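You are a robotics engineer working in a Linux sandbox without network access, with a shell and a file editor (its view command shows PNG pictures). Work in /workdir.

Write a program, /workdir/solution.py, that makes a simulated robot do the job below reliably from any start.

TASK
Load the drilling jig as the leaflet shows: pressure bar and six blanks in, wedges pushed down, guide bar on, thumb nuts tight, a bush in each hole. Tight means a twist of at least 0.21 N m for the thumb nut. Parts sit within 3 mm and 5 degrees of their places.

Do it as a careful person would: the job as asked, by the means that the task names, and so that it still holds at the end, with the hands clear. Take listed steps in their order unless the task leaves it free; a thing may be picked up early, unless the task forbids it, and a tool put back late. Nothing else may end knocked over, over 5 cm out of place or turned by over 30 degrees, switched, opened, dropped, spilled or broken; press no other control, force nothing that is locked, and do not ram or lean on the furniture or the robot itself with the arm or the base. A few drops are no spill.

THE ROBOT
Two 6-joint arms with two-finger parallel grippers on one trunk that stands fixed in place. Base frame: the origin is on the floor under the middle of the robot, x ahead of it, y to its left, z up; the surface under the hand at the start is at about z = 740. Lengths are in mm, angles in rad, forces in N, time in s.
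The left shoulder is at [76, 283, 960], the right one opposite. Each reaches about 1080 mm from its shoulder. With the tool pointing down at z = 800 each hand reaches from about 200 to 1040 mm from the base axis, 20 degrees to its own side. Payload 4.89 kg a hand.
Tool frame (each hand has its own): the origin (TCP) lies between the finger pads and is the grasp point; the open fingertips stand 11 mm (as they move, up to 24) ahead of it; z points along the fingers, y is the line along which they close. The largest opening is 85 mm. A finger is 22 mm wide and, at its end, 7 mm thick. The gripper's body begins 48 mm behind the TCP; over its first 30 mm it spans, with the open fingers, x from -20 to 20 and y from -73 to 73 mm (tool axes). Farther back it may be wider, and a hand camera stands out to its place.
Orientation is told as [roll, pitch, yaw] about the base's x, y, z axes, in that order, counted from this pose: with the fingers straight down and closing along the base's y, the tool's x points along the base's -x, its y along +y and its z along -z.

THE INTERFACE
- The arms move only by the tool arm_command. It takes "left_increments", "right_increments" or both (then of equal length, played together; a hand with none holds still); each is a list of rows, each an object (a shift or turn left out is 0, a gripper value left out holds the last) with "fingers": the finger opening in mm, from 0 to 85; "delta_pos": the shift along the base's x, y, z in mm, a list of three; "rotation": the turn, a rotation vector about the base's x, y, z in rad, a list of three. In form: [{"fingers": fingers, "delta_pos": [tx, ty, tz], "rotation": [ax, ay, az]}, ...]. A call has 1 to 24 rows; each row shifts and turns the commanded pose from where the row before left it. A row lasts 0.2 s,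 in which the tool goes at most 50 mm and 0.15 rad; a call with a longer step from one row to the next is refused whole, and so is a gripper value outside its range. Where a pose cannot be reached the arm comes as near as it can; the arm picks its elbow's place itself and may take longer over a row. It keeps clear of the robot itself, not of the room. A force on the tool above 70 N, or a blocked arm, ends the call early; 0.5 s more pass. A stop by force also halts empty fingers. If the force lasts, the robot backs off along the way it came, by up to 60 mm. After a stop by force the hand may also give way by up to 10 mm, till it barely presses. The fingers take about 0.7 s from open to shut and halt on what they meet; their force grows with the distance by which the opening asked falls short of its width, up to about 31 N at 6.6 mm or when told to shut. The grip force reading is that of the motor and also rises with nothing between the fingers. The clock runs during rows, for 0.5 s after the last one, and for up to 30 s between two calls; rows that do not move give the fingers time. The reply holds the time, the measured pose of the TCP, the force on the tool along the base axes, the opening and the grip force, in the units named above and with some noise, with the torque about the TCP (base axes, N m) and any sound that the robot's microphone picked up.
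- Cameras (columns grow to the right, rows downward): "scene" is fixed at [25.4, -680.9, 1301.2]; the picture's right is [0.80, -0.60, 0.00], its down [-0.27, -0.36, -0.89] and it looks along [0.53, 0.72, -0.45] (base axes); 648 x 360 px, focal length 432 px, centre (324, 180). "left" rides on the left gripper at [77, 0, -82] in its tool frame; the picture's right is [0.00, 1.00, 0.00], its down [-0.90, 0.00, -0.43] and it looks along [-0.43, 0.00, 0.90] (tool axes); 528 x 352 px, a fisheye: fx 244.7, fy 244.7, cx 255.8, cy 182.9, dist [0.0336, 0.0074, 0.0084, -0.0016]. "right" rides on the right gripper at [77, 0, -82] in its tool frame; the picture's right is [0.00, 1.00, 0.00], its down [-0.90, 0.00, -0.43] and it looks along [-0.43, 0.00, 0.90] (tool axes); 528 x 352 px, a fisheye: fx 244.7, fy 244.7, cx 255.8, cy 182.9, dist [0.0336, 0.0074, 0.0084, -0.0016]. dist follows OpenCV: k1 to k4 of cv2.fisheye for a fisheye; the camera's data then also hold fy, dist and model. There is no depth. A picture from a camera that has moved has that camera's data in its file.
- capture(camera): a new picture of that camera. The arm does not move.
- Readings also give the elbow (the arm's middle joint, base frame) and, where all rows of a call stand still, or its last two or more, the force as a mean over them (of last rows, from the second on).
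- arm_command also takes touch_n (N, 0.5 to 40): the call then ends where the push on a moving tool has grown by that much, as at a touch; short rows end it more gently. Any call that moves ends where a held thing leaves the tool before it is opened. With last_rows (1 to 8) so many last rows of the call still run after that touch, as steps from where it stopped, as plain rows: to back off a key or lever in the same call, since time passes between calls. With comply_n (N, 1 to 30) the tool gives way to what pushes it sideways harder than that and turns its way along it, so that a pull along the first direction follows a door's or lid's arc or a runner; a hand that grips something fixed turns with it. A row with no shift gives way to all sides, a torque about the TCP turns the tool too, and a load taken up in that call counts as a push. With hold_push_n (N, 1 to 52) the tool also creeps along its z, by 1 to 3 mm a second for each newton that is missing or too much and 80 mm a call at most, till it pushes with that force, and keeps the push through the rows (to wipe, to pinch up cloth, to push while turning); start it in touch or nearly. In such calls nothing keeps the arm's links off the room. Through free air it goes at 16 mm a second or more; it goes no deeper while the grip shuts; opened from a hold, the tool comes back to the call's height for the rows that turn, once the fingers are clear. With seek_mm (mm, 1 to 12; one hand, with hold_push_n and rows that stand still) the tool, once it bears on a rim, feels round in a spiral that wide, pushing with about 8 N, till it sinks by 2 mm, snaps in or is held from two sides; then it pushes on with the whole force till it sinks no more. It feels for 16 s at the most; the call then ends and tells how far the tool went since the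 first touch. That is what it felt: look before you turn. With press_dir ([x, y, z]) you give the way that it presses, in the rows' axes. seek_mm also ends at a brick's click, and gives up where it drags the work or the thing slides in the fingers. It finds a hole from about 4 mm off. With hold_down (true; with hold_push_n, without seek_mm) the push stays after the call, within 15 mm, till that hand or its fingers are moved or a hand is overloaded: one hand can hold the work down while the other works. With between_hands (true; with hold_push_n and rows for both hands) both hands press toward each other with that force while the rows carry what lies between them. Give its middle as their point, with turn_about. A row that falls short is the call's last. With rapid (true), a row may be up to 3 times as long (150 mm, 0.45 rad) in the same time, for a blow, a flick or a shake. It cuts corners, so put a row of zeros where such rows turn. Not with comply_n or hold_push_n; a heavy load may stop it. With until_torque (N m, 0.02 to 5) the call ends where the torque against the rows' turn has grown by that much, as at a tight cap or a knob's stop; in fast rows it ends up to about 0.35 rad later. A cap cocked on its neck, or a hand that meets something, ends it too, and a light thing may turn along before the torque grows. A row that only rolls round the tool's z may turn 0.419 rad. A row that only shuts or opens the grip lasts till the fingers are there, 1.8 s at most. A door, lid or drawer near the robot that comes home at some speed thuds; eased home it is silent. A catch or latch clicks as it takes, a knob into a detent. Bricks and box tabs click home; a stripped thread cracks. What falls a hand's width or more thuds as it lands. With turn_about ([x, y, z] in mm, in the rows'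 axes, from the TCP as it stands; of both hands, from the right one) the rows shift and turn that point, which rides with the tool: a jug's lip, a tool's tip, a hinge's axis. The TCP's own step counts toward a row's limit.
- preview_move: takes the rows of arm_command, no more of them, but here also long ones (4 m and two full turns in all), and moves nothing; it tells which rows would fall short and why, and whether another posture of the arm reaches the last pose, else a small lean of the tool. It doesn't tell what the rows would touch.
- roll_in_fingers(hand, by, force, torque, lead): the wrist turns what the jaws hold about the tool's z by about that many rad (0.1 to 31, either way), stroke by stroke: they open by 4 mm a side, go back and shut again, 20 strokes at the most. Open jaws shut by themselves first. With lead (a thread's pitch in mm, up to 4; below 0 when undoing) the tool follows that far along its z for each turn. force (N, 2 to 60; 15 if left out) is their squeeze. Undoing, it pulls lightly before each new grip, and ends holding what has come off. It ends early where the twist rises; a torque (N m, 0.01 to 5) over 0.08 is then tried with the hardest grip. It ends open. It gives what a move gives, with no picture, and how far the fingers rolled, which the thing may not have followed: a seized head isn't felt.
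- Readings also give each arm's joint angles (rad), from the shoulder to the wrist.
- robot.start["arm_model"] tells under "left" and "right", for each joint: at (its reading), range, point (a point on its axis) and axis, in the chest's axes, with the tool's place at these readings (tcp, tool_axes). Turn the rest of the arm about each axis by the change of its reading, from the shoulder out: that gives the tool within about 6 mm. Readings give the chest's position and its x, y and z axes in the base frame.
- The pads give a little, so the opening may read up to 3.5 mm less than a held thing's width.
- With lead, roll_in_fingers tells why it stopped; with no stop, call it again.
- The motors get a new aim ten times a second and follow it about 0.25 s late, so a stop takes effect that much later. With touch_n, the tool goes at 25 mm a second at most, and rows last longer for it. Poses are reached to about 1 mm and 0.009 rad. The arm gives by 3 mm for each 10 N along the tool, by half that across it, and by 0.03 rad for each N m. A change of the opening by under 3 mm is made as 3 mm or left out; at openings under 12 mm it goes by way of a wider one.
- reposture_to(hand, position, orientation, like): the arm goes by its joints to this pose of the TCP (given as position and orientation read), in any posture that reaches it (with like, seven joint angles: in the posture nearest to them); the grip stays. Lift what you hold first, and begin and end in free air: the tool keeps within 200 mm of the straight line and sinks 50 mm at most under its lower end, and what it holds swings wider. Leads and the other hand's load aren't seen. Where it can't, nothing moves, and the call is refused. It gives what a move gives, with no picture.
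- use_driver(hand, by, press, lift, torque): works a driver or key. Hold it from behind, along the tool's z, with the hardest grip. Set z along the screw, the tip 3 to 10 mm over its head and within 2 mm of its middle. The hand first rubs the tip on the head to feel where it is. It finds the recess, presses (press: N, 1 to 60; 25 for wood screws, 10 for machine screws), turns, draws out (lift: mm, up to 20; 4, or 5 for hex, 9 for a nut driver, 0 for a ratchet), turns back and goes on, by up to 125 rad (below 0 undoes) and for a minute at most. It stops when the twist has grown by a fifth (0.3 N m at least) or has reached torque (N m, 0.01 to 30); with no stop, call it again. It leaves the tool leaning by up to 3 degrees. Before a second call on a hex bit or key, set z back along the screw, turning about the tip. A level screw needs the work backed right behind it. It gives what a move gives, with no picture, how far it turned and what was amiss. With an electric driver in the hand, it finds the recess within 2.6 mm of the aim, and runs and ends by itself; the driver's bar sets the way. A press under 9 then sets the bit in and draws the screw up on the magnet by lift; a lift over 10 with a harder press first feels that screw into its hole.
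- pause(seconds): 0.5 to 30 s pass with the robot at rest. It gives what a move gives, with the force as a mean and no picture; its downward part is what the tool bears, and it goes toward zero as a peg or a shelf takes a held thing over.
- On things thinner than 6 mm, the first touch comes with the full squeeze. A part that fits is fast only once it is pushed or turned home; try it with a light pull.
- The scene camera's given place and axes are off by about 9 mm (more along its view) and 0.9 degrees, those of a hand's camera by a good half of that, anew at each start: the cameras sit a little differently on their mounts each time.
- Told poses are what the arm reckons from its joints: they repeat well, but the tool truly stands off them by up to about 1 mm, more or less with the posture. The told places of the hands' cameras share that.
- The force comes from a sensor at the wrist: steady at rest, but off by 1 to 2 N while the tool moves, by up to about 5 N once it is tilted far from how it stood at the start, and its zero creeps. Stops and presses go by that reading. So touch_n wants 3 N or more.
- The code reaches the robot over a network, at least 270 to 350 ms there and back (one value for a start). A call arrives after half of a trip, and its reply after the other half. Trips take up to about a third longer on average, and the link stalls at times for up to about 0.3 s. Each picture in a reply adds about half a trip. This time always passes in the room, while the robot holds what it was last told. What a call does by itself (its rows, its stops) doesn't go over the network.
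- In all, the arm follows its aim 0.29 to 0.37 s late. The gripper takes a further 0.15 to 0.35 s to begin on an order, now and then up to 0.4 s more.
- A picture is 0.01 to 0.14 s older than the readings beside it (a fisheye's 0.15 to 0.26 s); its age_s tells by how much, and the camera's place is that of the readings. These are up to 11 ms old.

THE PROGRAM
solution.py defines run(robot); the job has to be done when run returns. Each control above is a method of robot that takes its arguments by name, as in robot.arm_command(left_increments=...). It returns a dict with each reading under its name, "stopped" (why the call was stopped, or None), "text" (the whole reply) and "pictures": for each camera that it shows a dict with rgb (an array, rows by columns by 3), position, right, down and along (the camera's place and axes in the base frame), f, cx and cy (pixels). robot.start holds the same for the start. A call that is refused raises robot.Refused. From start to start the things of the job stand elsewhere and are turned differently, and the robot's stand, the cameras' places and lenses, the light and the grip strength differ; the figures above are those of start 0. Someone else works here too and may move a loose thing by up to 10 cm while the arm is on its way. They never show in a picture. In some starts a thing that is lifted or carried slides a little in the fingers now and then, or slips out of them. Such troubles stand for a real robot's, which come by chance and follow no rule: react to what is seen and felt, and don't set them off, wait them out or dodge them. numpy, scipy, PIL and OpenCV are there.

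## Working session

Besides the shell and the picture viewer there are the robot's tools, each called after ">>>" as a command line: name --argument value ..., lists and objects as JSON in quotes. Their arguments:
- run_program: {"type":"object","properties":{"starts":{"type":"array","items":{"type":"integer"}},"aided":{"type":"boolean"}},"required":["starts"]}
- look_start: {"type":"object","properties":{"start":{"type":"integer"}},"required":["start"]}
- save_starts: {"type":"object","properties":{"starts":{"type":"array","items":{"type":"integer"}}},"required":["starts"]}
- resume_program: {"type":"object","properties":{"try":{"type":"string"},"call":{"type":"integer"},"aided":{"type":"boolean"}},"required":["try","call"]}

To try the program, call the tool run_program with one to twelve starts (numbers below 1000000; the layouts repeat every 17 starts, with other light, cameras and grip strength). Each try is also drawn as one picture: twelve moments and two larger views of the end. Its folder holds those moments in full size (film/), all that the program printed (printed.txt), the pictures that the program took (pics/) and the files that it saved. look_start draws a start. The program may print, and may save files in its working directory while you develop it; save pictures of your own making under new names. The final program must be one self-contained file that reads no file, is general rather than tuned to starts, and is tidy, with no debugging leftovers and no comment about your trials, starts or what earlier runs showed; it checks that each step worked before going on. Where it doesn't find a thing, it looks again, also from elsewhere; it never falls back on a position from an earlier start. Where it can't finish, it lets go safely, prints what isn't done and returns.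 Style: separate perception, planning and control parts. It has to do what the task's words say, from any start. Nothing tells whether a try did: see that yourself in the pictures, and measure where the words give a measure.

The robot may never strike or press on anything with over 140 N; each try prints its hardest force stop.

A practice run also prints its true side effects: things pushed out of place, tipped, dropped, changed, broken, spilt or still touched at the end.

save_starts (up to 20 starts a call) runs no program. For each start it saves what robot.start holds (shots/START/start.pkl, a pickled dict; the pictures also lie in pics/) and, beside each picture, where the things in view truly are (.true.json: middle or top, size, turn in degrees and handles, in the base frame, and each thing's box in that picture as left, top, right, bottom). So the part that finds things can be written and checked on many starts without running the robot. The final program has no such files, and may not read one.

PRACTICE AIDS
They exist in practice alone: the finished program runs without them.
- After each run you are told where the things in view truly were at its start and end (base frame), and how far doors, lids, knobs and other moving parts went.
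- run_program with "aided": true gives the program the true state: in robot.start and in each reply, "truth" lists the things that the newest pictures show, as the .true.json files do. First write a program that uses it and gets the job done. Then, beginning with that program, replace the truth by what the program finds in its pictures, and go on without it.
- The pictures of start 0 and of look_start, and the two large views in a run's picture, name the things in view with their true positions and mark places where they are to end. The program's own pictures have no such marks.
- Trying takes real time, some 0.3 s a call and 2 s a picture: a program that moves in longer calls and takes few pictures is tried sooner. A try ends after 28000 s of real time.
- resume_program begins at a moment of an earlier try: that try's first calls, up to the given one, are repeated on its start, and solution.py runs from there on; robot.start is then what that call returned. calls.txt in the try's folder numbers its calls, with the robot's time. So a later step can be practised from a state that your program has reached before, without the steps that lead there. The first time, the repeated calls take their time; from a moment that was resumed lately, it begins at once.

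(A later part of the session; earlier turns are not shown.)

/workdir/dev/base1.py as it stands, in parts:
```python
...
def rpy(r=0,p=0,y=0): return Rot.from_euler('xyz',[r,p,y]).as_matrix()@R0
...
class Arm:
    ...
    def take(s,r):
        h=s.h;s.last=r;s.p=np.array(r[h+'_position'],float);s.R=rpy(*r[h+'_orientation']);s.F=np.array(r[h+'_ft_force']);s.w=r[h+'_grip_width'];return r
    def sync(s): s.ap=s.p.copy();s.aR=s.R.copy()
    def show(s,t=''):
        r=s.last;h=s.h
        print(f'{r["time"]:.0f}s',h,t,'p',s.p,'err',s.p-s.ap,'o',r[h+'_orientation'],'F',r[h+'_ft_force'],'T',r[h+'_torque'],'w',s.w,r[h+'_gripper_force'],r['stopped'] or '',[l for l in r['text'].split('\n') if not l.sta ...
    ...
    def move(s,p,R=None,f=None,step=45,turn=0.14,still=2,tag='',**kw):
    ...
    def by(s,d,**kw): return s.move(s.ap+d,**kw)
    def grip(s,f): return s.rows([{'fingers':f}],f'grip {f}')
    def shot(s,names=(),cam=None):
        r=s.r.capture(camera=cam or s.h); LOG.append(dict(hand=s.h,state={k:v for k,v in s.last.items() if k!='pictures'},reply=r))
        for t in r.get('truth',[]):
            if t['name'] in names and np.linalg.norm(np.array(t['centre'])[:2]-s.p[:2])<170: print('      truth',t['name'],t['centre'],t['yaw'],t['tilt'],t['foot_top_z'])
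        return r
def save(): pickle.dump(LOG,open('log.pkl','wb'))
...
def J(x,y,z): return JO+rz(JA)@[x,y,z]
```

```bash
cd /workdir; cat dev/meas.py; cat dev/jigm.py; cat dev/mont.py; tail -20 runs/006_start0/calls.txt
```

```text
"""Development tool: measure shapes by fitting edges in many views."""
import numpy as np, cv2, pickle, json
from scipy.spatial.transform import Rotation as Rot
from scipy.optimize import least_squares
from scipy.ndimage import map_coordinates
np.set_printoptions(precision=3,suppress=True,linewidth=200)
R0=np.diag([-1.,1.,-1.])
def rpy(r=0,p=0,y=0): return Rot.from_euler('xyz',[r,p,y]).as_matrix()@R0
def rv(w): return Rot.from_rotvec(w).as_matrix()
def rz(a): c,s=np.cos(a),np.sin(a); return np.array([[c,-s,0],[s,c,0],[0,0,1.]])
class V:
    def __init__(s,pic):
        s.rgb=pic['rgb']; s.img=cv2.GaussianBlur((s.rgb.astype(np.float32)/255)**2.2*255,(0,0),0.6)
        R=np.array([pic['right'],pic['down'],pic['along']]).T
        u,_,vt=np.linalg.svd(R); s.R=u@vt; s.p=np.array(pic['position'],float)
        s.f=pic['f']; s.c=np.array([pic['cx'],pic['cy']])-0.5; s.k=np.array(pic.get('dist',[0,0,0,0])); s.fish='dist' in pic
    def pose(s,d): return s.R@rv(d[3:]), s.p+s.R@d[:3]
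    def proj(s,P,d=np.zeros(6),intr=(0,0,0)):
        R,p=s.pose(d); q=(P-p)@R
        r=np.hypot(q[:,0],q[:,1])+1e-9; t=np.arctan2(r,q[:,2]); t2=t*t
        td=t*(1+t2*(s.k[0]+t2*(s.k[1]+t2*(s.k[2]+t2*s.k[3])))) if s.fish else np.tan(t)
        return q[:,:2]*((s.f+intr[0])*td/r)[:,None]+s.c+np.array(intr[1:])
    def ray(s,uv,d=np.zeros(6)):
        x=(np.atleast_2d(uv)-s.c)/s.f; td=np.hypot(*x.T)+1e-12; t=td.copy()
        for _ in range(8):
            t2=t*t; t=td/(1+t2*(s.k[0]+t2*(s.k[1]+t2*(s.k[2]+t2*s.k[3]))))
        q=np.c_[x*(np.sin(t)/td)[:,None],np.cos(t)]
        R,p=s.pose(d); return p,q@R.T
def tri(obs,d=np.zeros(6)):
    A=np.zeros((3,3));b=np.zeros(3)
    for v,uv in obs:
        p,r=v.ray(np.array(uv,float),d); M=np.eye(3)-np.outer(r[0],r[0]); A+=M;b+=M@p
    return np.linalg.solve(A,b)
def rect(x0,x1,y0,y1,z): return np.array([[x0,y0,z],[x1,y0,z],[x1,y1,z],[x0,y1,z]],float)
def box(x0,x1,y0,y1,z0,z1): return (rect(min(x0,x1),max(x0,x1),y0,y1,z0),rect(min(x0,x1),max(x0,x1),y0,y1,z1),'flat')
def ring(x,y,r,z,n=24,a0=0): a=a0+np.arange(n)*2*np.pi/n; return np.c_[x+r*np.cos(a),y+r*np.sin(a),np.full(n,z)]
def cyl(x,y,r,z0,z1,r1=None,n=32): return (ring(x,y,r,z0,n),ring(x,y,r if r1 is None else r1,z1,n),'round')
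def mark(x,y,r,z): return (ring(x,y,r,z-0.01,24),ring(x,y,r,z+0.01,24),'mark')
def verts(parts): return np.vstack([np.vstack(p[:2]) for p in parts])
def topo(parts):
    planes=[];starts=[];E=[];o=0
    for b,t,kind in parts:
        n=len(b); f0=len(planes); starts.append(f0); c=(b.mean(0)+t.mean(0))/2
        def pl(P):
            m=P.mean(0); nn=np.cross(P-m,np.roll(P,-1,0)-m).sum(0); nn/=np.linalg.norm(nn)+1e-12
            if nn@(m-c)<0: nn=-nn
            return np.r_[nn,nn@m]
        planes+= [pl(b),pl(t)]+[pl(np.array([b[i],b[(i+1)%n],t[(i+1)%n],t[i]])) for i in range(n)]
        for i in range(n):
            j=(i+1)%n
            if kind!='mark': E.append((o+i,o+j,f0,f0+2+i,0)); E.append((o+i,o+n+i,f0+2+i,f0+2+(i-1)%n,kind=='round'))
            E.append((o+n+i,o+n+j,f0+1,f0+2+i if kind!='mark' else f0+1,0))
        o+=2*n
    return np.array(planes),np.array(starts),np.array(E,int)
def hidden(P,C,planes,starts,eps=0.15):
    a=planes[:,:3]@C-planes[:,3]+eps; b=P@planes[:,:3].T-planes[:,3]+eps
    with np.errstate(divide='ignore',invalid='ignore'): t=a/(a-b)
    lo=np.where((a>0),np.where(b>0,9,t),0); hi=np.where((b>0)&(a<=0),t,1)
    return (np.maximum.reduceat(lo,starts,1)<np.minimum.reduceat(hi,starts,1)).any(1)
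def gripper(w,m=0):
    y=37-(42.7-w/2); dz=np.sqrt(57.49**2-y*y)-44; h=w/2; P=[]
    for s in(-1,1):
        def bx(x,y0,y1,z0,z1): return box(-x-m,x+m,min(s*y0,s*y1)-m,max(s*y0,s*y1)+m,z0-m,z1+m)
        P+=[bx(11,h,h+8,-27+dz,11+dz),bx(14,h,h+32,-48+dz,-25+dz),bx(20,5,max(h+32,66),-90,-45+dz)]
    return P
CAMR=np.array([[0,1,0],[-0.9026,0,-0.4305],[-0.4305,0,0.9026]]).T; CAMP=np.array([76.9,0,-81.5])
def samples(v,parts,d,step=3.0,w=85,extra=()):
    planes,starts,E=topo(parts); X=verts(parts); R,C=v.pose(d)
    front=planes[:,:3]@C-planes[:,3]>0
    fa,fb=front[E[:,2]],front[E[:,3]]
    E=E[np.where(E[:,4]==1,fa^fb,fa|fb)]
    L=np.linalg.norm(v.proj(X[E[:,0]],d)-v.proj(X[E[:,1]],d),axis=1)
    n=np.clip(np.floor(L/step+np.random.RandomState(0).rand(len(L))),0,150).astype(int)
    ei=np.repeat(np.arange(len(E)),n); t=np.concatenate([(np.arange(k)+.5)/k for k in n if k])
    ia,ib=E[ei,0],E[ei,1]; P=X[ia]+(X[ib]-X[ia])*t[:,None]
    ok=~hidden(P,C,planes,starts)
    if len(extra): ok&=~hidden(P,C,*topo(extra)[:2])
    if w is not None:
        Rt=v.R@CAMR.T; pt=v.p-Rt@CAMP
        g=topo(gripper(w,4)); ok&=~hidden((P-pt)@Rt,(C-pt)@Rt,g[0],g[1])
    uv=v.proj(P,d); H,W=v.img.shape[:2]
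    ok&=(uv[:,0]>6)&(uv[:,0]<W-7)&(uv[:,1]>6)&(uv[:,1]<H-7)&(np.linalg.norm(uv-v.c,axis=1)<262)&(((P-C)@R)[:,2]>10)
    ia,ib,t,P,uv=ia[ok],ib[ok],t[ok],P[ok],uv[ok]
    T=v.proj(P+(X[ib]-X[ia])*1e-3,d)-uv; T/=np.linalg.norm(T,axis=1)[:,None]+1e-12
    return ia,ib,t,uv,np.c_[-T[:,1],T[:,0]]
def search(v,uv,N,rng,thr=3):
    s=np.arange(-rng-1,rng+1.01,0.5); T=np.c_[N[:,1],-N[:,0]]
    Q=(uv[:,None,None]+N[:,None,None]*s[None,:,None,None]+T[:,None,None]*np.array([-1,0,1.])[None,None,:,None]).astype(np.float32)
    pr=cv2.remap(v.img,Q[...,0].reshape(len(uv),-1),Q[...,1].reshape(len(uv),-1),cv2.INTER_CUBIC).reshape(len(uv),len(s),3,3).mean(2)
    g=np.linalg.norm(pr[:,2:]-pr[:,:-2],axis=2)/np.sqrt(3); s=s[1:-1]
    pk=(g[:,1:-1]>=g[:,:-2])&(g[:,1:-1]>g[:,2:])
    sc=pk*np.minimum(g[:,1:-1],25)**0.5*np.exp(-0.5*(s[1:-1]/(rng*0.7))**2)*(g[:,1:-1]>thr)
    k=sc.argmax(1)+1; i=np.arange(len(uv)); a,b,c=g[i,k-1],g[i,k],g[i,k+1]
    off=s[k]+0.25*(a-c)/np.minimum(a-2*b+c,-1e-6)
    return off,np.where(sc.max(1)>0,b,0)
def draw(v,parts,d,out=None,S=3,w=85,rng=None,crop=None):
    im=cv2.resize(v.rgb[...,::-1],None,fx=S,fy=S,interpolation=cv2.INTER_CUBIC)
    ia,ib,t,uv,N=samples(v,parts,d,1.2,w)
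    for q in (uv+.5)*S-.5: im[int(round(q[1])),int(round(q[0]))]=(255,0,255)
    if crop: im=im[crop[1]*S:crop[3]*S,crop[0]*S:crop[2]*S]
    if out: cv2.imwrite(out,im)
    return im
def fit(views,model,par,free,deltas,rngs=(6,4,3,2,2,1.5),prior=None,w=85,verbose=True):
    """par: dict; deltas(par,i)-> 6-vector for view i"""
    par=dict(par)
    for rng in rngs:
        parts=model(par); obs=[]
        for i,v in enumerate(views):
            ia,ib,t,uv,N=samples(v,parts,deltas(par,i),w=w[i] if isinstance(w,list) else w)
            if len(uv)==0: continue
            off,g=search(v,uv,N,rng); k=g>0
            obs.append((i,ia[k],ib[k],t[k,None],(uv+N*off[:,None])[k],N[k],np.minimum(g[k]/12,1)))
        def res(x):
            p=dict(par);p.update(zip(free,x)); X=verts(model(p))
            r=[((views[i].proj(X[ia]+(X[ib]-X[ia])*t,deltas(p,i),(p.get('df',0),p.get('dcx',0),p.get('dcy',0)))-q)*N).sum(1)*wt for i,ia,ib,t,q,N,wt in obs]
            return np.concatenate(r)
        x=np.array([par[k] for k in free],float)
        for it in range(3):
            r=res(x); J=np.array([(res(x+1e-4*e)-r)/1e-4 for e in np.eye(len(x))]).T
            sg=max(rng/5,0.3); W=1/(1+(r/sg)**2)
            H=J.T@(J*W[:,None])+np.eye(len(x))*0.05; g=J.T@(W*r)
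            if prior:
                for j,k in enumerate(free):
                    if k in prior: H[j,j]+=1/prior[k][1]**2; g[j]+=(x[j]-prior[k][0])/prior[k][1]**2
            x=x-np.linalg.solve(H,g)
        par.update(zip(free,x)); r=res(x)
        if verbose: print('rng',rng,'n',len(r),'mad',np.median(abs(r)).round(3))
    par['_sd']=dict(zip(free,np.sqrt(np.diag(np.linalg.inv(H)))*0.5)); par['_mad']=np.median(abs(r))
    return par
def loadrun(run,hand=None):
    import glob,os
    out={}
    for f in sorted(glob.glob(f'/workdir/runs/{run}/pics/*.json')):
        if f.endswith('true.json'): continue
        n=os.path.basename(f)[:-5]
        if hand and hand not in n: continue
        p=json.load(open(f)); p['rgb']=cv2.imread(f[:-5]+'.png')[...,::-1].copy(); out[n]=V(p)
    return out
from meas import *
J0=dict(jx=639,jy=18,ja=-np.pi/2*100,jz=740,
 bx=160,bf=-66,bb=40,bh=16, px0=120,px1=150,pf=-15,pb=15,ph=136,sx=135,sr=4,sh=166,
 wx=110,wf=11.5,wb=29,wh=76, pitch=35,tw=9,tf=-8,th=40,tc=2,tt=42,
 ex0=109,ex1=119,ef=-40,eh=41, kx=52,kw=24,kf=-59,kb=-33,kh=62,kn=14,kt=-42,kl=-36,sy=0)
def jig_local(p):
    g=type('o',(),p); P=[box(-g.bx,g.bx,g.bf,g.bb,0,g.bh),box(-g.wx,g.wx,g.wf,g.wb,g.bh,g.wh)]
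    for s in(-1,1):
        P+=[box(s*g.px0,s*g.px1,g.pf,g.pb,g.bh,g.ph),cyl(s*g.sx,g.sy,g.sr,g.ph,g.sh),box(s*g.ex0,s*g.ex1,g.ef,g.pf,g.bh,g.eh)]
        x=s*g.kx
        P+=[box(x-g.kw,x-g.kn,g.kf,g.kb,g.bh,g.kh),box(x+g.kn,x+g.kw,g.kf,g.kb,g.bh,g.kh),(rect(x-g.kn,x+g.kn,g.kf,g.kl,g.bh),rect(x-g.kn,x+g.kn,g.kf,g.kt,g.kh),'flat')]
    for i in range(-3,4):
        x=i*g.pitch
        P+=[box(x-g.tw,x+g.tw,g.tf,g.wf,g.bh,g.th),(rect(x-g.tw,x+g.tw,g.tf,g.wf,g.th),rect(x-g.tw+g.tc,x+g.tw-g.tc,g.tf,g.wf,g.tt),'flat')]
    return P
def place(P,x,y,z,a):
    R=rz(a); o=np.array([x,y,z]); return [(b@R.T+o,t@R.T+o,k) for b,t,k in P]
def jig(p): return place(jig_local(p),p['jx'],p['jy'],p['jz'],p['ja']/100)
HE=['hx','hy','hz','ha','hb','hc']
def he(p,i=0): return np.array([p[k] for k in HE])*[1,1,1,.01,.01,.01]
import sys,cv2,numpy as np,glob
def mont(ims,out,cols=3,scale=1.0,labels=None):
    ims=[cv2.resize(i,None,fx=scale,fy=scale,interpolation=cv2.INTER_CUBIC if scale>1 else cv2.INTER_AREA) if scale!=1 else i.copy() for i in ims]
    H=max(i.shape[0] for i in ims);W=max(i.shape[1] for i in ims)
    rows=-(-len(ims)//cols)
    M=np.zeros((rows*H,cols*W,3),np.uint8)
    for k,i in enumerate(ims):
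        y,x=k//cols*H,k%cols*W
        M[y:y+i.shape[0],x:x+i.shape[1]]=i
        if labels: cv2.putText(M,str(labels[k]),(x+4,y+14),0,0.45,(0,255,255),1)
    cv2.imwrite(out,M)
if __name__=='__main__':
    out,cols,scale=sys.argv[1],int(sys.argv[2]),float(sys.argv[3])
    fs=sys.argv[4:]
    mont([cv2.imread(f) for f in fs],out,cols,scale,[f.split('/')[-1] for f in fs])
139 253.5 s arm_command
140 253.8 s capture
141 256.0 s arm_command
142 259.1 s arm_command
143 261.3 s arm_command
144 264.7 s arm_command
145 265.0 s capture
146 266.8 s arm_command
147 268.7 s arm_command
148 269.1 s capture
149 272.2 s arm_command
150 272.5 s capture
151 276.3 s arm_command
152 278.2 s arm_command
153 278.6 s capture
154 279.0 s capture
155 279.5 s capture
156 283.4 s arm_command
157 283.7 s capture
158 284.1 s capture
```

View /workdir/runs/006_start0/film.png

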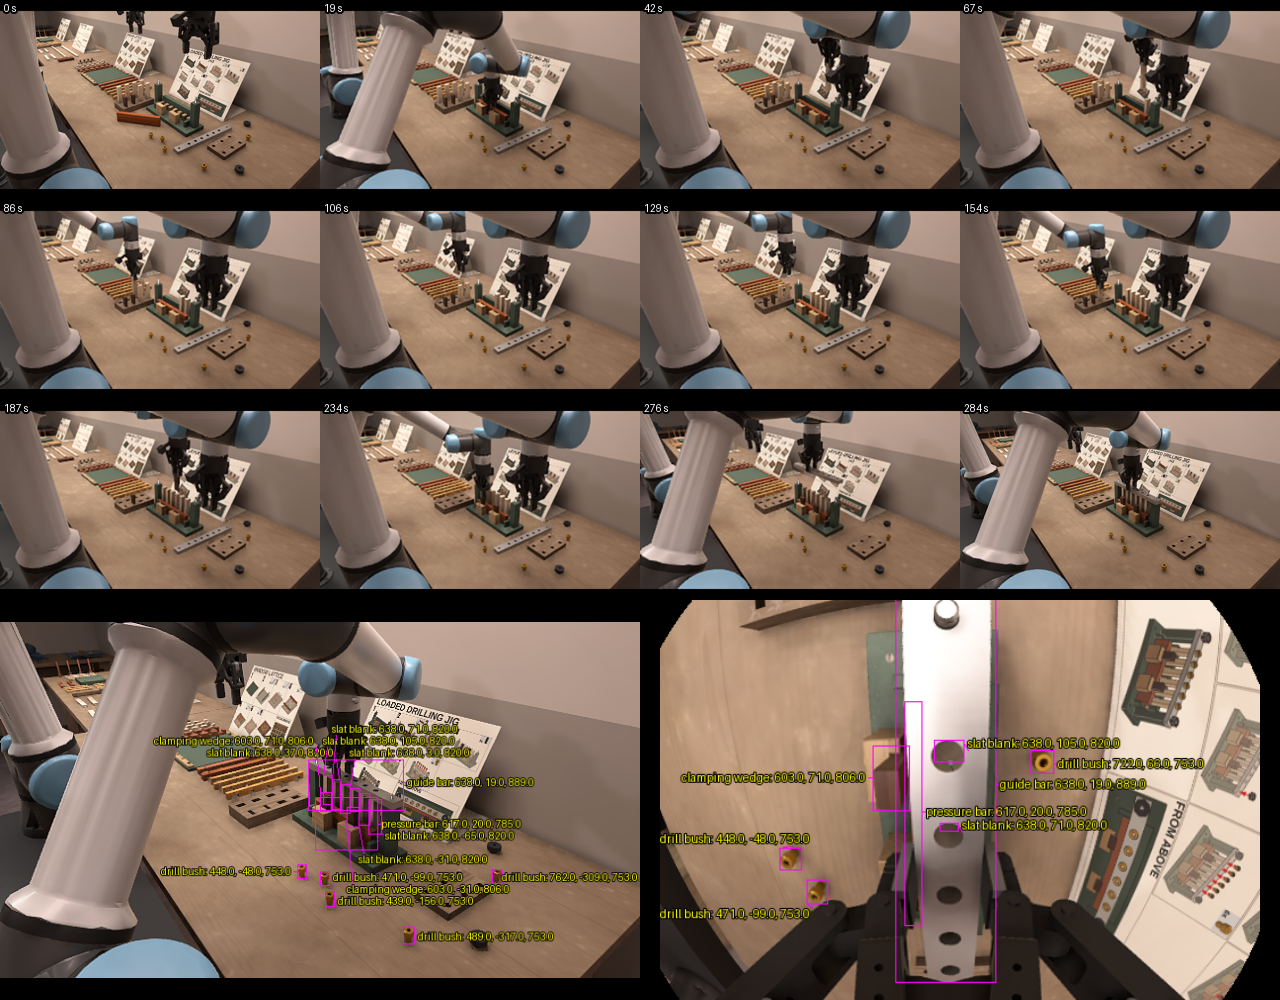

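```bash
cd /workdir; python3 dev/mont.py v/s0.png 2 1.4 start0/pics/000_scene.png start0/pics/000_right.png start0/pics/000_left.png; cat runs/006_start0/printed.txt | tail -12 | cut -c1-250
```

```text
265s right  p [ 591.6 -193.8  766.1] err [-0.27 -0.05 -0.1 ] o [0.003, 0.002, -0.07] F [-0.5, 0.3, 1.4] T [-0.05, -0.08, 0.01] w 44.4 0.1  []
      truth guide bar [622.0, -196.0, 748.0] -4.0 0 [740.0, 756.0]
267s right grip 0 p [ 591.6 -193.8  766.1] err [-0.27 -0.05 -0.1 ] o [0.003, 0.002, -0.07] F [-0.6, 0.2, 1.7] T [-0.08, 0.01, 0.05] w 29.9 30.9  []
269s right  p [ 591.4 -193.8  796. ] err [-0.47 -0.05 -0.2 ] o [-0.002, 0.002, -0.07] F [-0.5, -0.7, -2.4] T [0.11, 0.03, -0.01] w 29.9 30.8  []
      truth guide bar [622.0, -196.0, 778.0] -4.0 0 [770.0, 786.0]
272s right  p [ 591.5 -193.7  995.8] err [-0.37  0.05 -0.4 ] o [-0.002, 0.002, -0.07] F [-0.7, -0.3, -3.0] T [0.04, -0.01, -0.01] w 29.9 31.0  []
      truth guide bar [622.0, -196.0, 978.0] -4.0 0 [969.0, 986.0]
276s right  p [637.7  49.6 999. ] err [-0.5  0.3 -1. ] o [0.002, 0.005, -1.567] F [-0.9, -0.6, -2.5] T [0.18, -0.14, 0.0] w 29.9 30.7  []
278s right  p [637.8  49.6 940.7] err [-0.4  0.3 -0.5] o [0.002, 0.005, -1.567] F [-0.7, -0.1, -2.7] T [0.13, -0.09, 0.02] w 29.9 30.8  []
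      truth guide bar [638.0, 19.0, 922.0] -90.0 0 [914.0, 931.0]
283s right down p [637.9  49.7 906.6] err [-0.3  0.4  0. ] o [0.002, 0.002, -1.569] F [-0.9, -0.3, -1.1] T [0.11, -0.13, 0.01] w 29.9 30.7 stopped in row 13 (right hand): the force on the tool changed by as much as was asked; the commanded pose now l
      truth guide bar [638.0, 19.0, 889.0] -90.0 0 [880.0, 897.0]
```

View /workdir/v/s0.png

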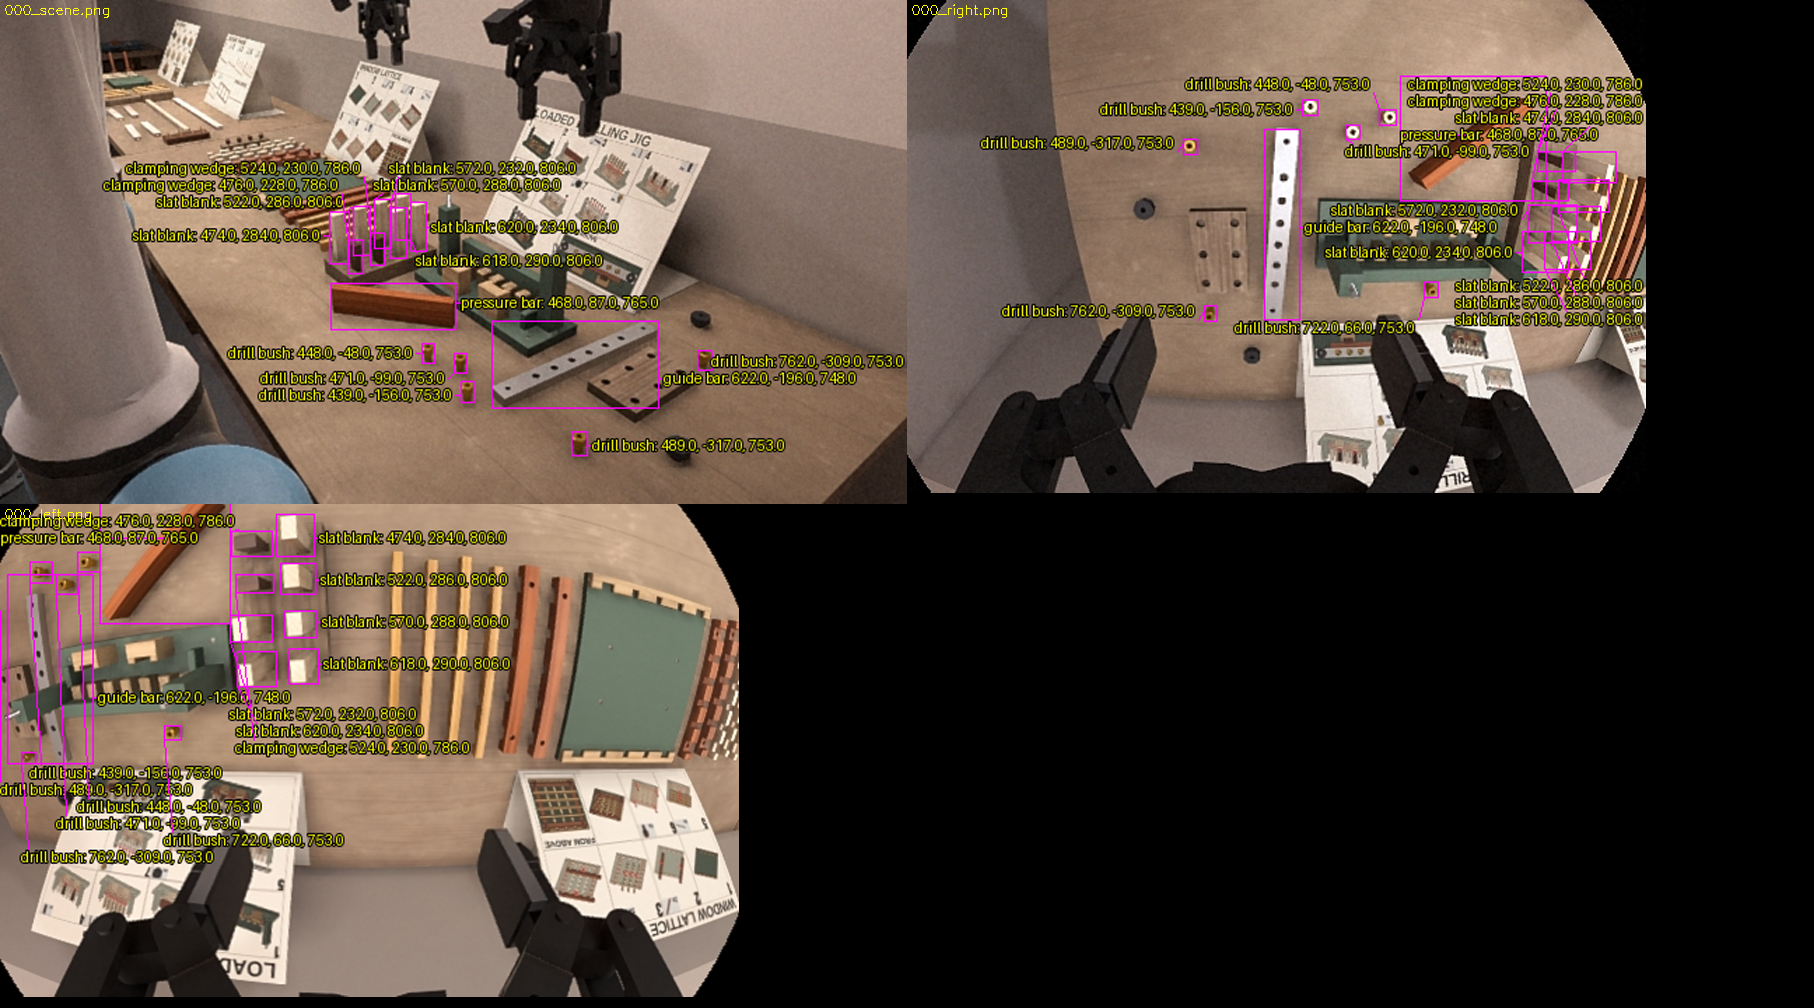

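```bash
cd /workdir; cat > dev/ex5.py <<'EOF'
def run(robot):
    r=robot.arm_command(left_increments=[{'delta_pos':[0,0,0]}]); robot.start=r
    R=Arm(robot,'right');L=Arm(robot,'left')
    R.grip(42); R.by([0,0,60]); R.shot(['guide bar'])
    R.by([0,0,60]); R.shot(['guide bar'])
    # nut 1
    n=np.array([579.6,-395.5,0]); a=0.02+np.pi/8
    R.move(n+[0,0,1000],rpy(0,0,a),f=46); R.move(n+[0,0,820]); R.shot(['thumb nut'])
    R.move(n+[0,0,768.8],step=20); R.shot(['thumb nut']); R.grip(0); R.shot(['thumb nut'])
    R.by([0,0,40],step=15); R.shot(['thumb nut']); R.by([0,0,190]); 
    R.move(J(135.1,0,260),rpy(0,0,0)); R.move(J(135.1,0,165+28.8+10),step=20); R.shot(['thumb nut']); R.shot(cam='scene')
    R.move(J(135.1,0,150+28.8),step=3,touch_n=5,still=0,tag='down'); R.shot(['thumb nut']);R.shot(cam='scene')
    save()
    for k in range(3):
        r=R.take(robot.roll_in_fingers(hand='right',by=6.3,force=15,lead=1.25,torque=0.25)); R.sync(); R.show('roll'); print(r['text']); print({k:v for k,v in r.items() if k not in('text','pictures') and not k.startswith(('left_','right_'))})
        R.shot(['thumb nut']); R.shot(cam='scene')
    save()
EOF
cat dev/base1.py dev/ex5.py > solution.py
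```

```text
(no output)
```

>>> resume_program --try "006_start0" --call 156 --aided true

```text
start 0: the program ran to its end; ended at 413 s after 32 calls; force stops 0; side effects: none; picture: runs/007_start0/film.png
truly, at the start (base frame, mm): pressure bar middle [468.0, 87.0, 765.0], turned 129.0 degrees; guide bar middle [622.0, -196.0, 748.0], turned -4.0 degrees; slat blank middle [474.0, 284.0, 806.0], turned -88.0 degrees; slat blank middle [522.0, 286.0, 806.0], turned -88.0 degrees; slat blank middle [570.0, 288.0, 806.0], turned -88.0 degrees; slat blank middle [618.0, 290.0, 806.0], turned -88.0 degrees; slat blank middle [572.0, 232.0, 806.0], turned -88.0 degrees; slat blank middle [620.0, 234.0, 806.0], turned -88.0 degrees; clamping wedge middle [476.0, 228.0, 786.0], turned -88.0 degrees; clamping wedge middle [524.0, 230.0, 786.0], turned -88.0 degrees; drill bush middle [439.0, -156.0, 753.0], turned 138.0 degrees; drill bush middle [489.0, -317.0, 753.0], turned -161.0 degrees; drill bush middle [448.0, -48.0, 753.0], turned -61.0 degrees; drill bush middle [471.0, -99.0, 753.0], turned -25.0 degrees; drill bush middle [722.0, 66.0, 753.0], turned -86.0 degrees; drill bush middle [762.0, -309.0, 753.0], turned -112.0 degrees
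truly, at the end (base frame, mm): pressure bar middle [617.0, 20.0, 785.0], turned 90.0 degrees; guide bar middle [638.0, 19.0, 888.0], turned -90.0 degrees; slat blank middle [638.0, -65.0, 820.0], turned -90.0 degrees; slat blank middle [638.0, -31.0, 820.0], turned -90.0 degrees; slat blank middle [638.0, 3.0, 820.0], turned -90.0 degrees; slat blank middle [638.0, 37.0, 820.0], turned -90.0 degrees; slat blank middle [638.0, 105.0, 820.0], turned -90.0 degrees; slat blank middle [638.0, 71.0, 820.0], turned -90.0 degrees; clamping wedge middle [603.0, -31.0, 806.0], turned -90.0 degrees; clamping wedge middle [603.0, 71.0, 806.0], turned -90.0 degrees; drill bush middle [439.0, -156.0, 753.0], turned 138.0 degrees; drill bush middle [489.0, -317.0, 753.0], turned -161.0 degrees; drill bush middle [448.0, -48.0, 753.0], turned -61.0 degrees; drill bush middle [471.0, -99.0, 753.0], turned -25.0 degrees; drill bush middle [762.0, -309.0, 753.0], turned -112.0 degrees; thumb nut middle [857.0, -242.0, 750.0], turned -161.0 degrees
 0.0], [0.0, 0.0, 1.0]]
fingers rolled: 6.301
strokes: 4
{'stopped': None, 'time': 411.8, 'chest position': [-0.0, 0.1, 960.0], 'chest axes': [[1.0, 0.0, 0.0], [0.0, 1.0, 0.0], [0.0, 0.0, 1.0]], 'fingers rolled': 6.301, 'strokes': 4, 'truth': [{'name': 'pressure bar', 'centre': [617.0, 20.0, 785.0], 'size': [215.0, 18.0, 50.0], 'yaw': 90.0, 'tilt': 1, 'foot_top_z': [760.0, 810.0]}, {'name': 'guide bar', 'centre': [638.0, 19.0, 888.0], 'size': [304.0, 30.0, 16.0], 'yaw': -90.0, 'tilt': 0, 'foot_top_z': [880.0, 896.0]}, {'name': 'slat blank', 'centre': [638.0, -65.0, 820.0], 'size': [15.0, 23.0, 120.0], 'yaw': -90.0, 'tilt': 0, 'foot_top_z': [760.0, 880.0]}, {'name': 'slat blank', 'centre': [638.0, -31.0, 820.0], 'size': [15.0, 23.0, 120.0], 'yaw':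 -90.0, 'tilt': 0, 'foot_top_z': [760.0, 880.0]}, {'name': 'slat blank', 'centre': [638.0, 3.0, 820.0], 'size': [15.0, 23.0, 120.0], 'yaw': -90.0, 'tilt': 0, 'foot_top_z': [760.0, 880.0]}, {'name': 'slat blank', 'centre': [638.0, 37.0, 820.0], 'size': [15.0, 23.0, 120.0], 'yaw': -90.0, 'tilt': 0, 'foot_top_z': [760.0, 880.0]}, {'name': 'slat blank', 'centre': [638.0, 105.0, 820.0], 'size': [15.0, 23.0, 120.0], 'yaw': -90.0, 'tilt': 0, 'foot_top_z': [760.0, 880.0]}, {'name': 'slat blank', 'centre': [638.0, 71.0, 820.0], 'size': [15.0, 23.0, 120.0], 'yaw': -90.0, 'tilt': 0, 'foot_top_z': [760.0, 880.0]}, {'name': 'clamping wedge', 'centre': [603.0, -31.0, 806.0], 'size': [25.0, 16.0, 80.0], 'yaw': -90.0, 'tilt': 2, 'foot_top_z': [765.0, 846.0]}, {'name': 'clamping wedge', 'centre': [603.0, 71.0, 806.0], 'size': [25.0, 16.0, 80.0], 'yaw': -90.0, 'tilt': 2, 'foot_top_z': [766.0, 846.0]}, {'name': 'drill bush', 'centre': [439.0, -156.0, 753.0], 'size': [18.0, 18.0, 26.0], 'yaw': 138.0, 'tilt': 0, 'foot_top_z': [740.0, 766.0]}, {'name': 'drill bush', 'centre': [489.0, -317.0, 753.0], 'size': [18.0, 18.0, 26.0], 'yaw': -161.0, 'tilt': 0, 'foot_top_z': [740.0, 766.0]}, {'name': 'drill bush', 'centre': [448.0, -48.0, 753.0], 'size': [18.0, 18.0, 26.0], 'yaw': -61.0, 'tilt': 0, 'foot_top_z': [740.0, 766.0]}, {'name': 'drill bush', 'centre': [471.0, -99.0, 753.0], 'size': [18.0, 18.0, 26.0], 'yaw': -25.0, 'tilt': 0, 'foot_top_z': [740.0, 766.0]}, {'name': 'drill bush', 'centre': [762.0, -309.0, 753.0], 'size': [18.0, 18.0, 26.0], 'yaw': -112.0, 'tilt': 0, 'foot_top_z': [740.0, 766.0]}, {'name': 'thumb nut', 'centre': [857.0, -242.0, 750.0], 'size': [32.0, 32.0, 20.0], 'yaw': -161.0, 'tilt': 0, 'foot_top_z': [740.0, 760.0]}]}
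```

```bash
cd /workdir; grep -v "^{'stopped" runs/007_start0/printed.txt | cut -c1-420; ls runs/007_start0/pics | grep png | tr '\n' ' '
```

```text
286s right grip 42 p [638.1  49.8 906.8] err [0.  0.  0.1] o [0.002, 0.004, -1.569] F [-1.0, -0.3, 1.5] T [0.04, -0.15, 0.0] w 41.6 0.0  []
288s right  p [638.   49.9 966.6] err [-0.1  0.1 -0.1] o [0.002, 0.002, -1.569] F [-0.7, -0.1, 0.1] T [0.01, -0.11, 0.0] w 41.6 0.1  []
      truth guide bar [638.0, 19.0, 888.0] -90.0 0 [880.0, 896.0]
290s right  p [ 637.7   49.5 1026.7] err [-0.4 -0.3  0. ] o [0.002, 0.004, -1.569] F [-0.8, -0.2, 0.4] T [0.03, -0.11, -0.01] w 41.6 0.0  []
      truth guide bar [638.0, 19.0, 888.0] -90.0 0 [880.0, 896.0]
295s right  p [ 579.5 -395.9  999.8] err [-0.1 -0.4 -0.2] o [-0.005, -0.002, 0.408] F [-1.2, -0.2, 0.0] T [0.03, -0.17, 0.0] w 45.5 0.1  []
298s right  p [ 579.1 -395.6  819.8] err [-0.5 -0.1 -0.2] o [-0.005, -0.002, 0.408] F [-0.7, -0.1, 1.5] T [0.02, -0.1, 0.01] w 45.5 0.0  []
300s right  p [ 579.3 -395.9  768.3] err [-0.3 -0.4 -0.5] o [-0.005, -0.002, 0.408] F [-0.5, -0.4, 0.9] T [0.07, -0.08, 0.02] w 45.5 0.0  []
303s right grip 0 p [ 579.4 -395.9  768.5] err [-0.2 -0.4 -0.3] o [-0.005, -0.002, 0.408] F [-0.4, -0.2, 1.1] T [0.03, -0.08, 0.01] w 29.7 30.4  []
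305s right  p [ 579.2 -395.7  808.5] err [-0.4 -0.2 -0.3] o [0.0, 0.0, 0.408] F [-1.5, -0.4, 0.4] T [0.05, -0.22, -0.01] w 29.7 31.1  []
308s right  p [ 579.1 -396.1  998.7] err [-0.5 -0.6 -0.1] o [0.0, 0.0, 0.408] F [-0.5, -0.9, 0.5] T [0.12, -0.08, -0.01] w 29.7 30.4  []
311s right  p [ 638.5 -116.   999.4] err [ 0.3 -0.2 -0.6] o [0.0, 0.002, -0.002] F [-1.1, -0.4, 1.4] T [0.06, -0.16, 0.0] w 29.7 30.9  []
313s right  p [ 638.5 -115.9  943.2] err [ 0.3 -0.1 -0.6] o [0.0, 0.0, -0.002] F [-0.3, 0.0, 1.1] T [0.0, -0.04, 0.01] w 29.7 30.8  []
316s right down p [ 637.6 -115.2  932.6] err [-0.6  0.6  0. ] o [0.0, 0.003, -0.002] F [-0.1, 0.2, 0.9] T [-0.03, -0.02, 0.01] w 29.7 30.8 stopped in row 6 (right hand): the force on the tool changed by as much as was asked; the commanded pose now lies on the row's line, as far along as the tool got []
347s right roll p [ 637.5 -115.1  933.1] err [0. 0. 0.] o [0.0, -0.004, -0.019] F [-0.8, -0.4, 0.8] T [0.06, -0.11, 0.01] w 44.9 0.1  ['fingers rolled: 6.301', 'strokes: 4']
time: 347.1
left_position: [500.9, 349.6, 1049.6]
left_orientation: [0.007, 0.002, -0.002]
left_ft_force: [-0.2, -0.9, -0.5]
left_mean force: [-0.16, -0.7, -0.77]
left_torque: [0.14, -0.03, 0.01]
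left_grip_width: 85.1
left_gripper_force: 0.0
left_joint angles: [-0.141, -0.131, 0.0, 1.932, 1.801, 1.578, -0.143]
left_elbow: [5.8, 405.1, 1381.1]
right_position: [637.5, -115.1, 933.1]
right_orientation: [0.0, -0.004, -0.019]
right_ft_force: [-0.8, -0.4, 0.8]
right_mean force: [-0.41, -0.55, 0.79]
right_torque: [0.06, -0.11, 0.01]
right_grip_width: 44.9
right_gripper_force: 0.1
right_joint angles: [0.279, 0.449, 0.0, 1.564, 2.016, 1.573, 0.298]
right_elbow: [235.0, -362.1, 1343.0]
chest position: [-0.0, 0.1, 960.0]
chest axes: [[1.0, 0.0, 0.0], [0.0, 1.0, 0.0], [0.0, 0.0, 1.0]]
fingers rolled: 6.301
strokes: 4
379s right roll p [ 638.  -115.   932.2] err [0. 0. 0.] o [-0.009, -0.012, -0.037] F [-1.4, 0.1, 1.2] T [0.0, -0.2, 0.0] w 44.9 0.1  ['fingers rolled: 6.301', 'strokes: 4']
time: 378.8
left_position: [500.9, 349.6, 1049.6]
left_orientation: [0.007, 0.002, -0.002]
left_ft_force: [-0.1, -0.7, -0.4]
left_mean force: [-0.24, -0.78, -0.76]
left_torque: [0.12, -0.03, 0.01]
left_grip_width: 85.1
left_gripper_force: 0.0
left_joint angles: [-0.141, -0.131, 0.0, 1.932, 1.801, 1.578, -0.143]
left_elbow: [5.8, 405.1, 1381.1]
right_position: [638.0, -115.0, 932.2]
right_orientation: [-0.009, -0.012, -0.037]
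right_ft_force: [-1.4, 0.1, 1.2]
right_mean force: [-1.23, 0.12, 1.35]
right_torque: [0.0, -0.2, 0.0]
right_grip_width: 44.9
right_gripper_force: 0.1
right_joint angles: [0.284, 0.45, 0.0, 1.569, 2.026, 1.583, 0.321]
right_elbow: [235.0, -362.1, 1343.0]
chest position: [-0.0, 0.1, 960.0]
chest axes: [[1.0, 0.0, 0.0], [0.0, 1.0, 0.0], [0.0, 0.0, 1.0]]
fingers rolled: 6.301
strokes: 4
412s right roll p [ 638.4 -114.2  931.6] err [0. 0. 0.] o [-0.005, -0.01, -0.05] F [-0.4, -0.2, 0.9] T [0.05, -0.08, 0.03] w 44.9 0.1  ['fingers rolled: 6.301', 'strokes: 4']
time: 411.8
left_position: [500.9, 349.6, 1049.6]
left_orientation: [0.007, 0.002, -0.002]
left_ft_force: [-0.4, -0.6, -0.7]
left_mean force: [-0.16, -0.63, -0.79]
left_torque: [0.09, -0.07, 0.01]
left_grip_width: 85.1
left_gripper_force: 0.0
left_joint angles: [-0.141, -0.131, 0.0, 1.932, 1.801, 1.578, -0.143]
left_elbow: [5.8, 405.1, 1381.1]
right_position: [638.4, -114.2, 931.6]
right_orientation: [-0.005, -0.01, -0.05]
right_ft_force: [-0.4, -0.2, 0.9]
right_mean force: [-0.67, -0.97, 1.1]
right_torque: [0.05, -0.08, 0.03]
right_grip_width: 44.9
right_gripper_force: 0.1
right_joint angles: [0.284, 0.452, 0.0, 1.566, 2.026, 1.58, 0.335]
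right_elbow: [235.9, -360.9, 1342.0]
chest position: [-0.0, 0.1, 960.0]
chest axes: [[1.0, 0.0, 0.0], [0.0, 1.0, 0.0], [0.0, 0.0, 1.0]]
fingers rolled: 6.301
strokes: 4
195_right.png 197_right.png 201_right.png 203_right.png 205_right.png 207_right.png 212_right.png 213_scene.png 215_right.png 216_scene.png 219_right.png 220_scene.png 223_right.png 224_scene.png 227_right.png 228_scene.png 
```

```bash
cd /workdir/runs/007_start0/pics; python3 /workdir/dev/mont.py /workdir/v/a.png 3 1.2 195_right.png 197_right.png 201_right.png 203_right.png 205_right.png 207_right.png 212_right.png 215_right.png 219_right.png 223_right.png 227_right.png
```

```text
(no output)
```

View /workdir/v/a.png

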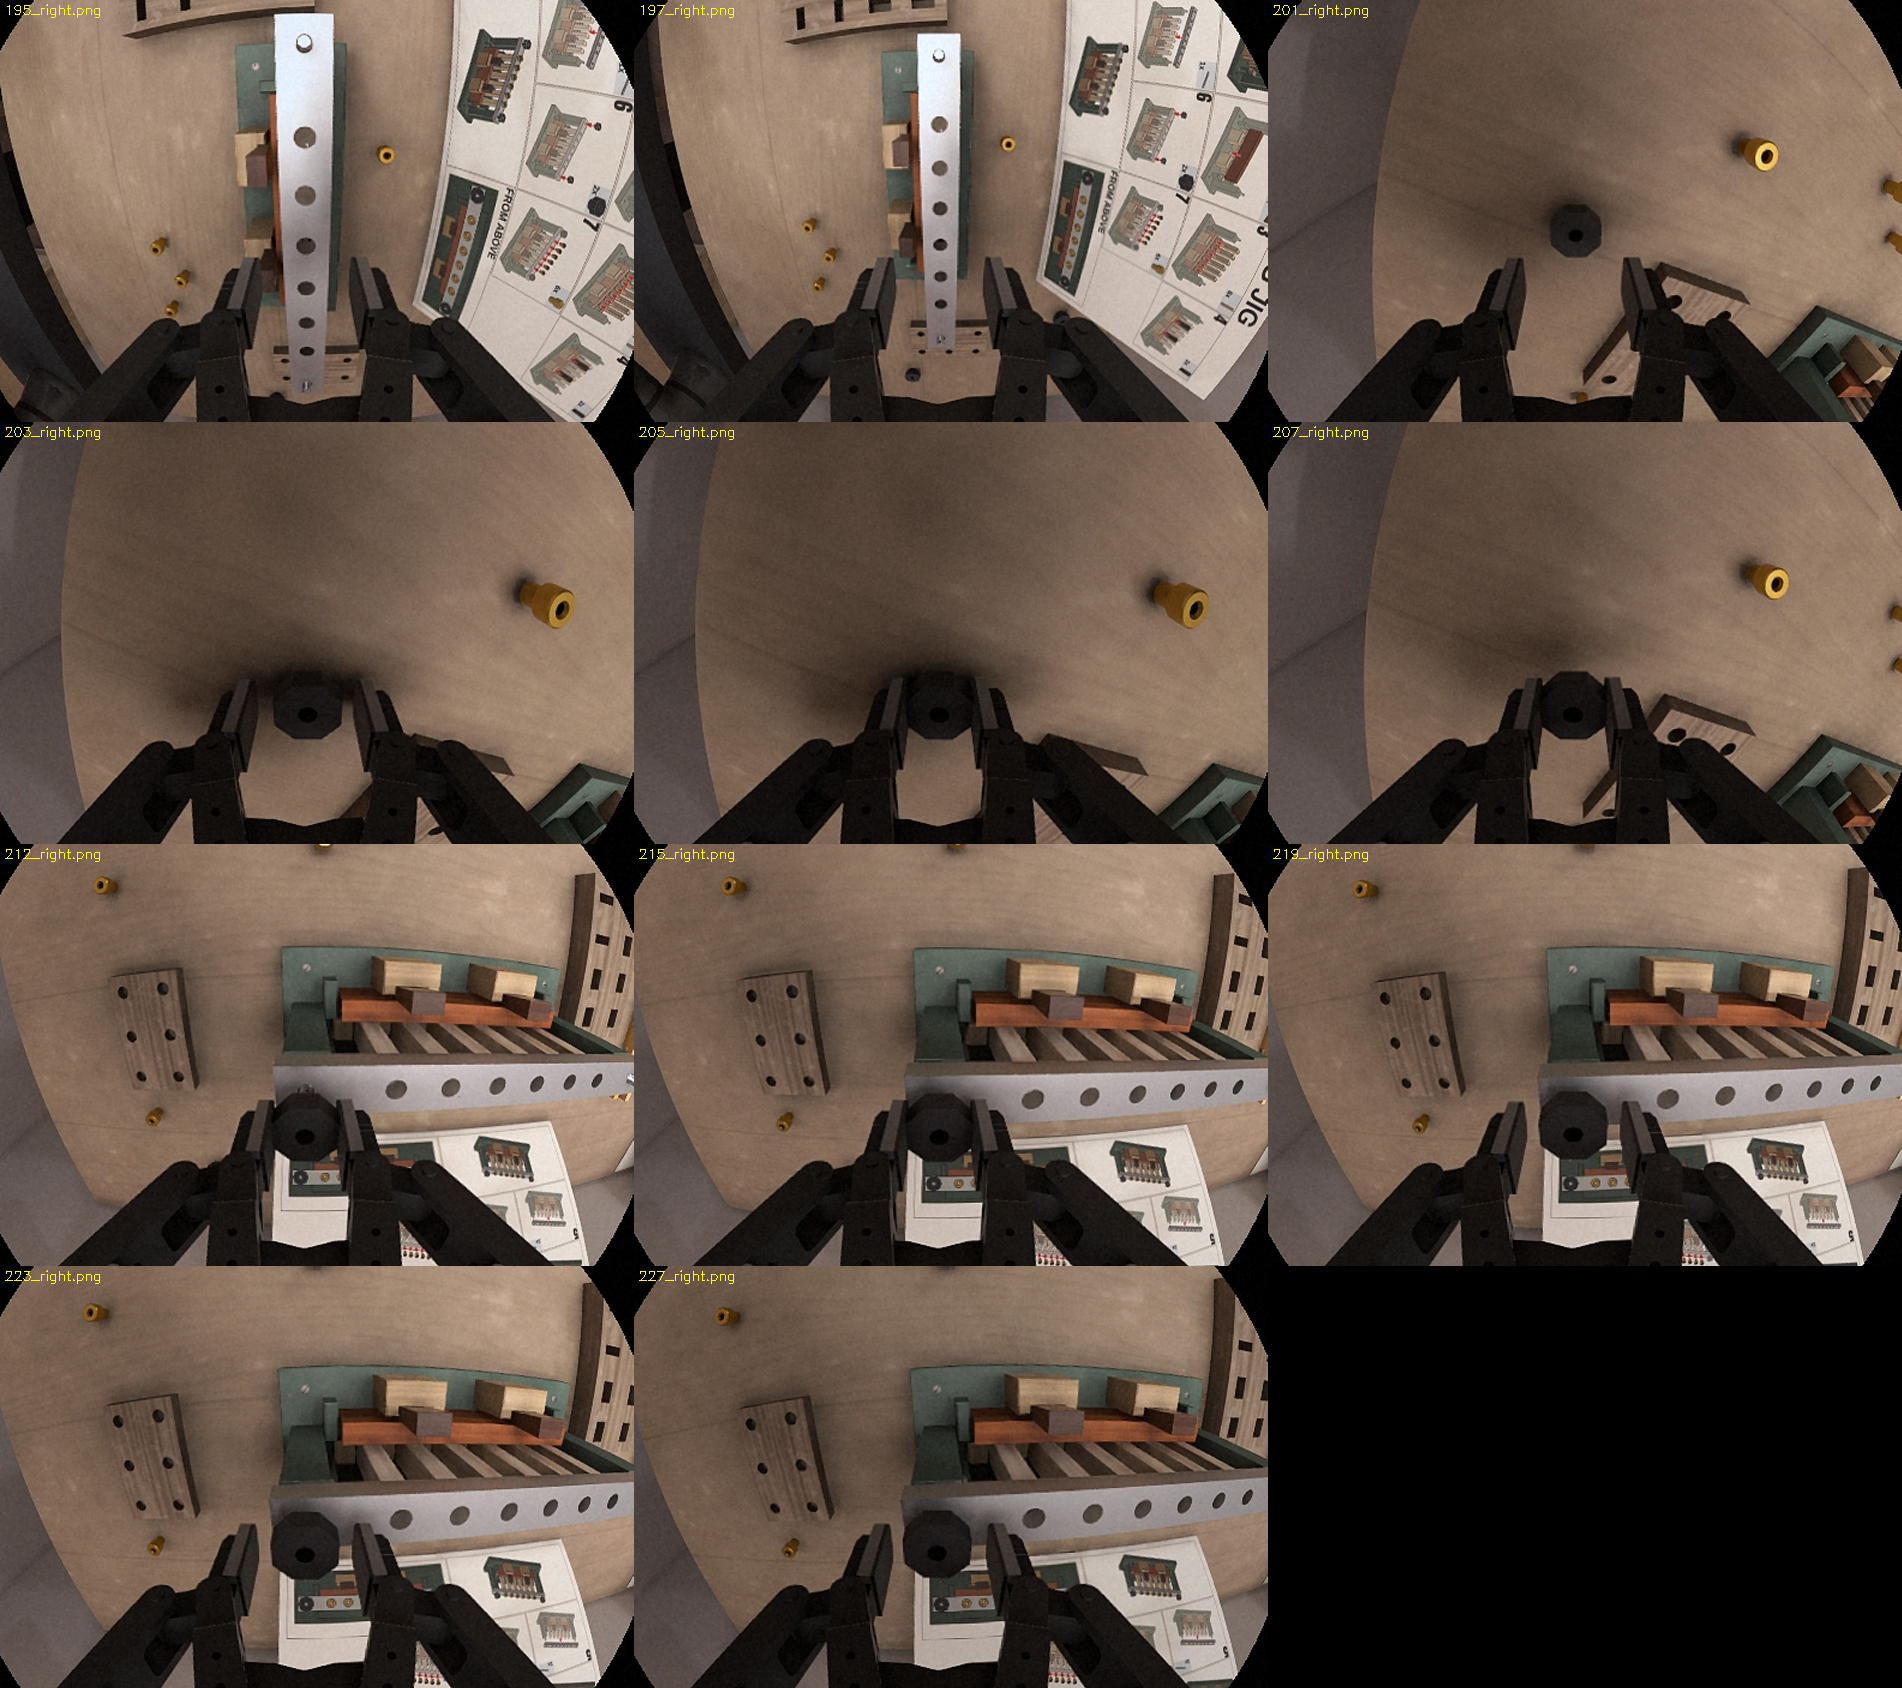

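```bash
cd /workdir/dev; cat > t7.py <<'EOF'
from meas import *
from jigm import *
import sys
P=pickle.load(open('p3.pkl','rb')); print(type(P), [type(x) for x in P] if not isinstance(P,dict) else P.keys())
EOF
python3 t7.py; cat t6.py | head -40
```

```text
<class 'tuple'> [<class 'dict'>, <class 'dict'>, <class 'dict'>]
from jigm import *
P,H,HL=pickle.load(open('p3.pkl','rb'))
L=pickle.load(open('../runs/004_start0/log.pkl','rb'))
for hand,HH,idx in(('right',H,[13,14,15,16,17,18,19,20,21,22,23,24,25,26,27]),('left',HL,range(28,39))):
    A=[];B=[]
    for i in idx:
        l=L[i]; assert l['hand']==hand,(i,l['hand'])
        a=V(l['reply']['pictures'][hand]); b=V(l['reply']['pictures'][hand]); s=l['state']
        Rt=rpy(*s[hand+'_orientation']); pt=np.array(s[hand+'_position'])
        b.R=Rt@CAMR; b.p=pt+Rt@CAMP; A.append(a);B.append(b)
        print(Rt.T@(a.p-b.p),1000*Rot.from_matrix(Rt.T@a.R@b.R.T@Rt).as_rotvec(), s[hand+'_position'],s[hand+'_orientation'])
    for vs in(A,B):
        fr=HE+['jx','jy','jz','ja']
        q=fit(vs,jig,{**P,**HH},fr,he,rngs=(2,1.5,1.5),verbose=False); print([round(float(q[k]),2) for k in fr],q['_mad'])
```

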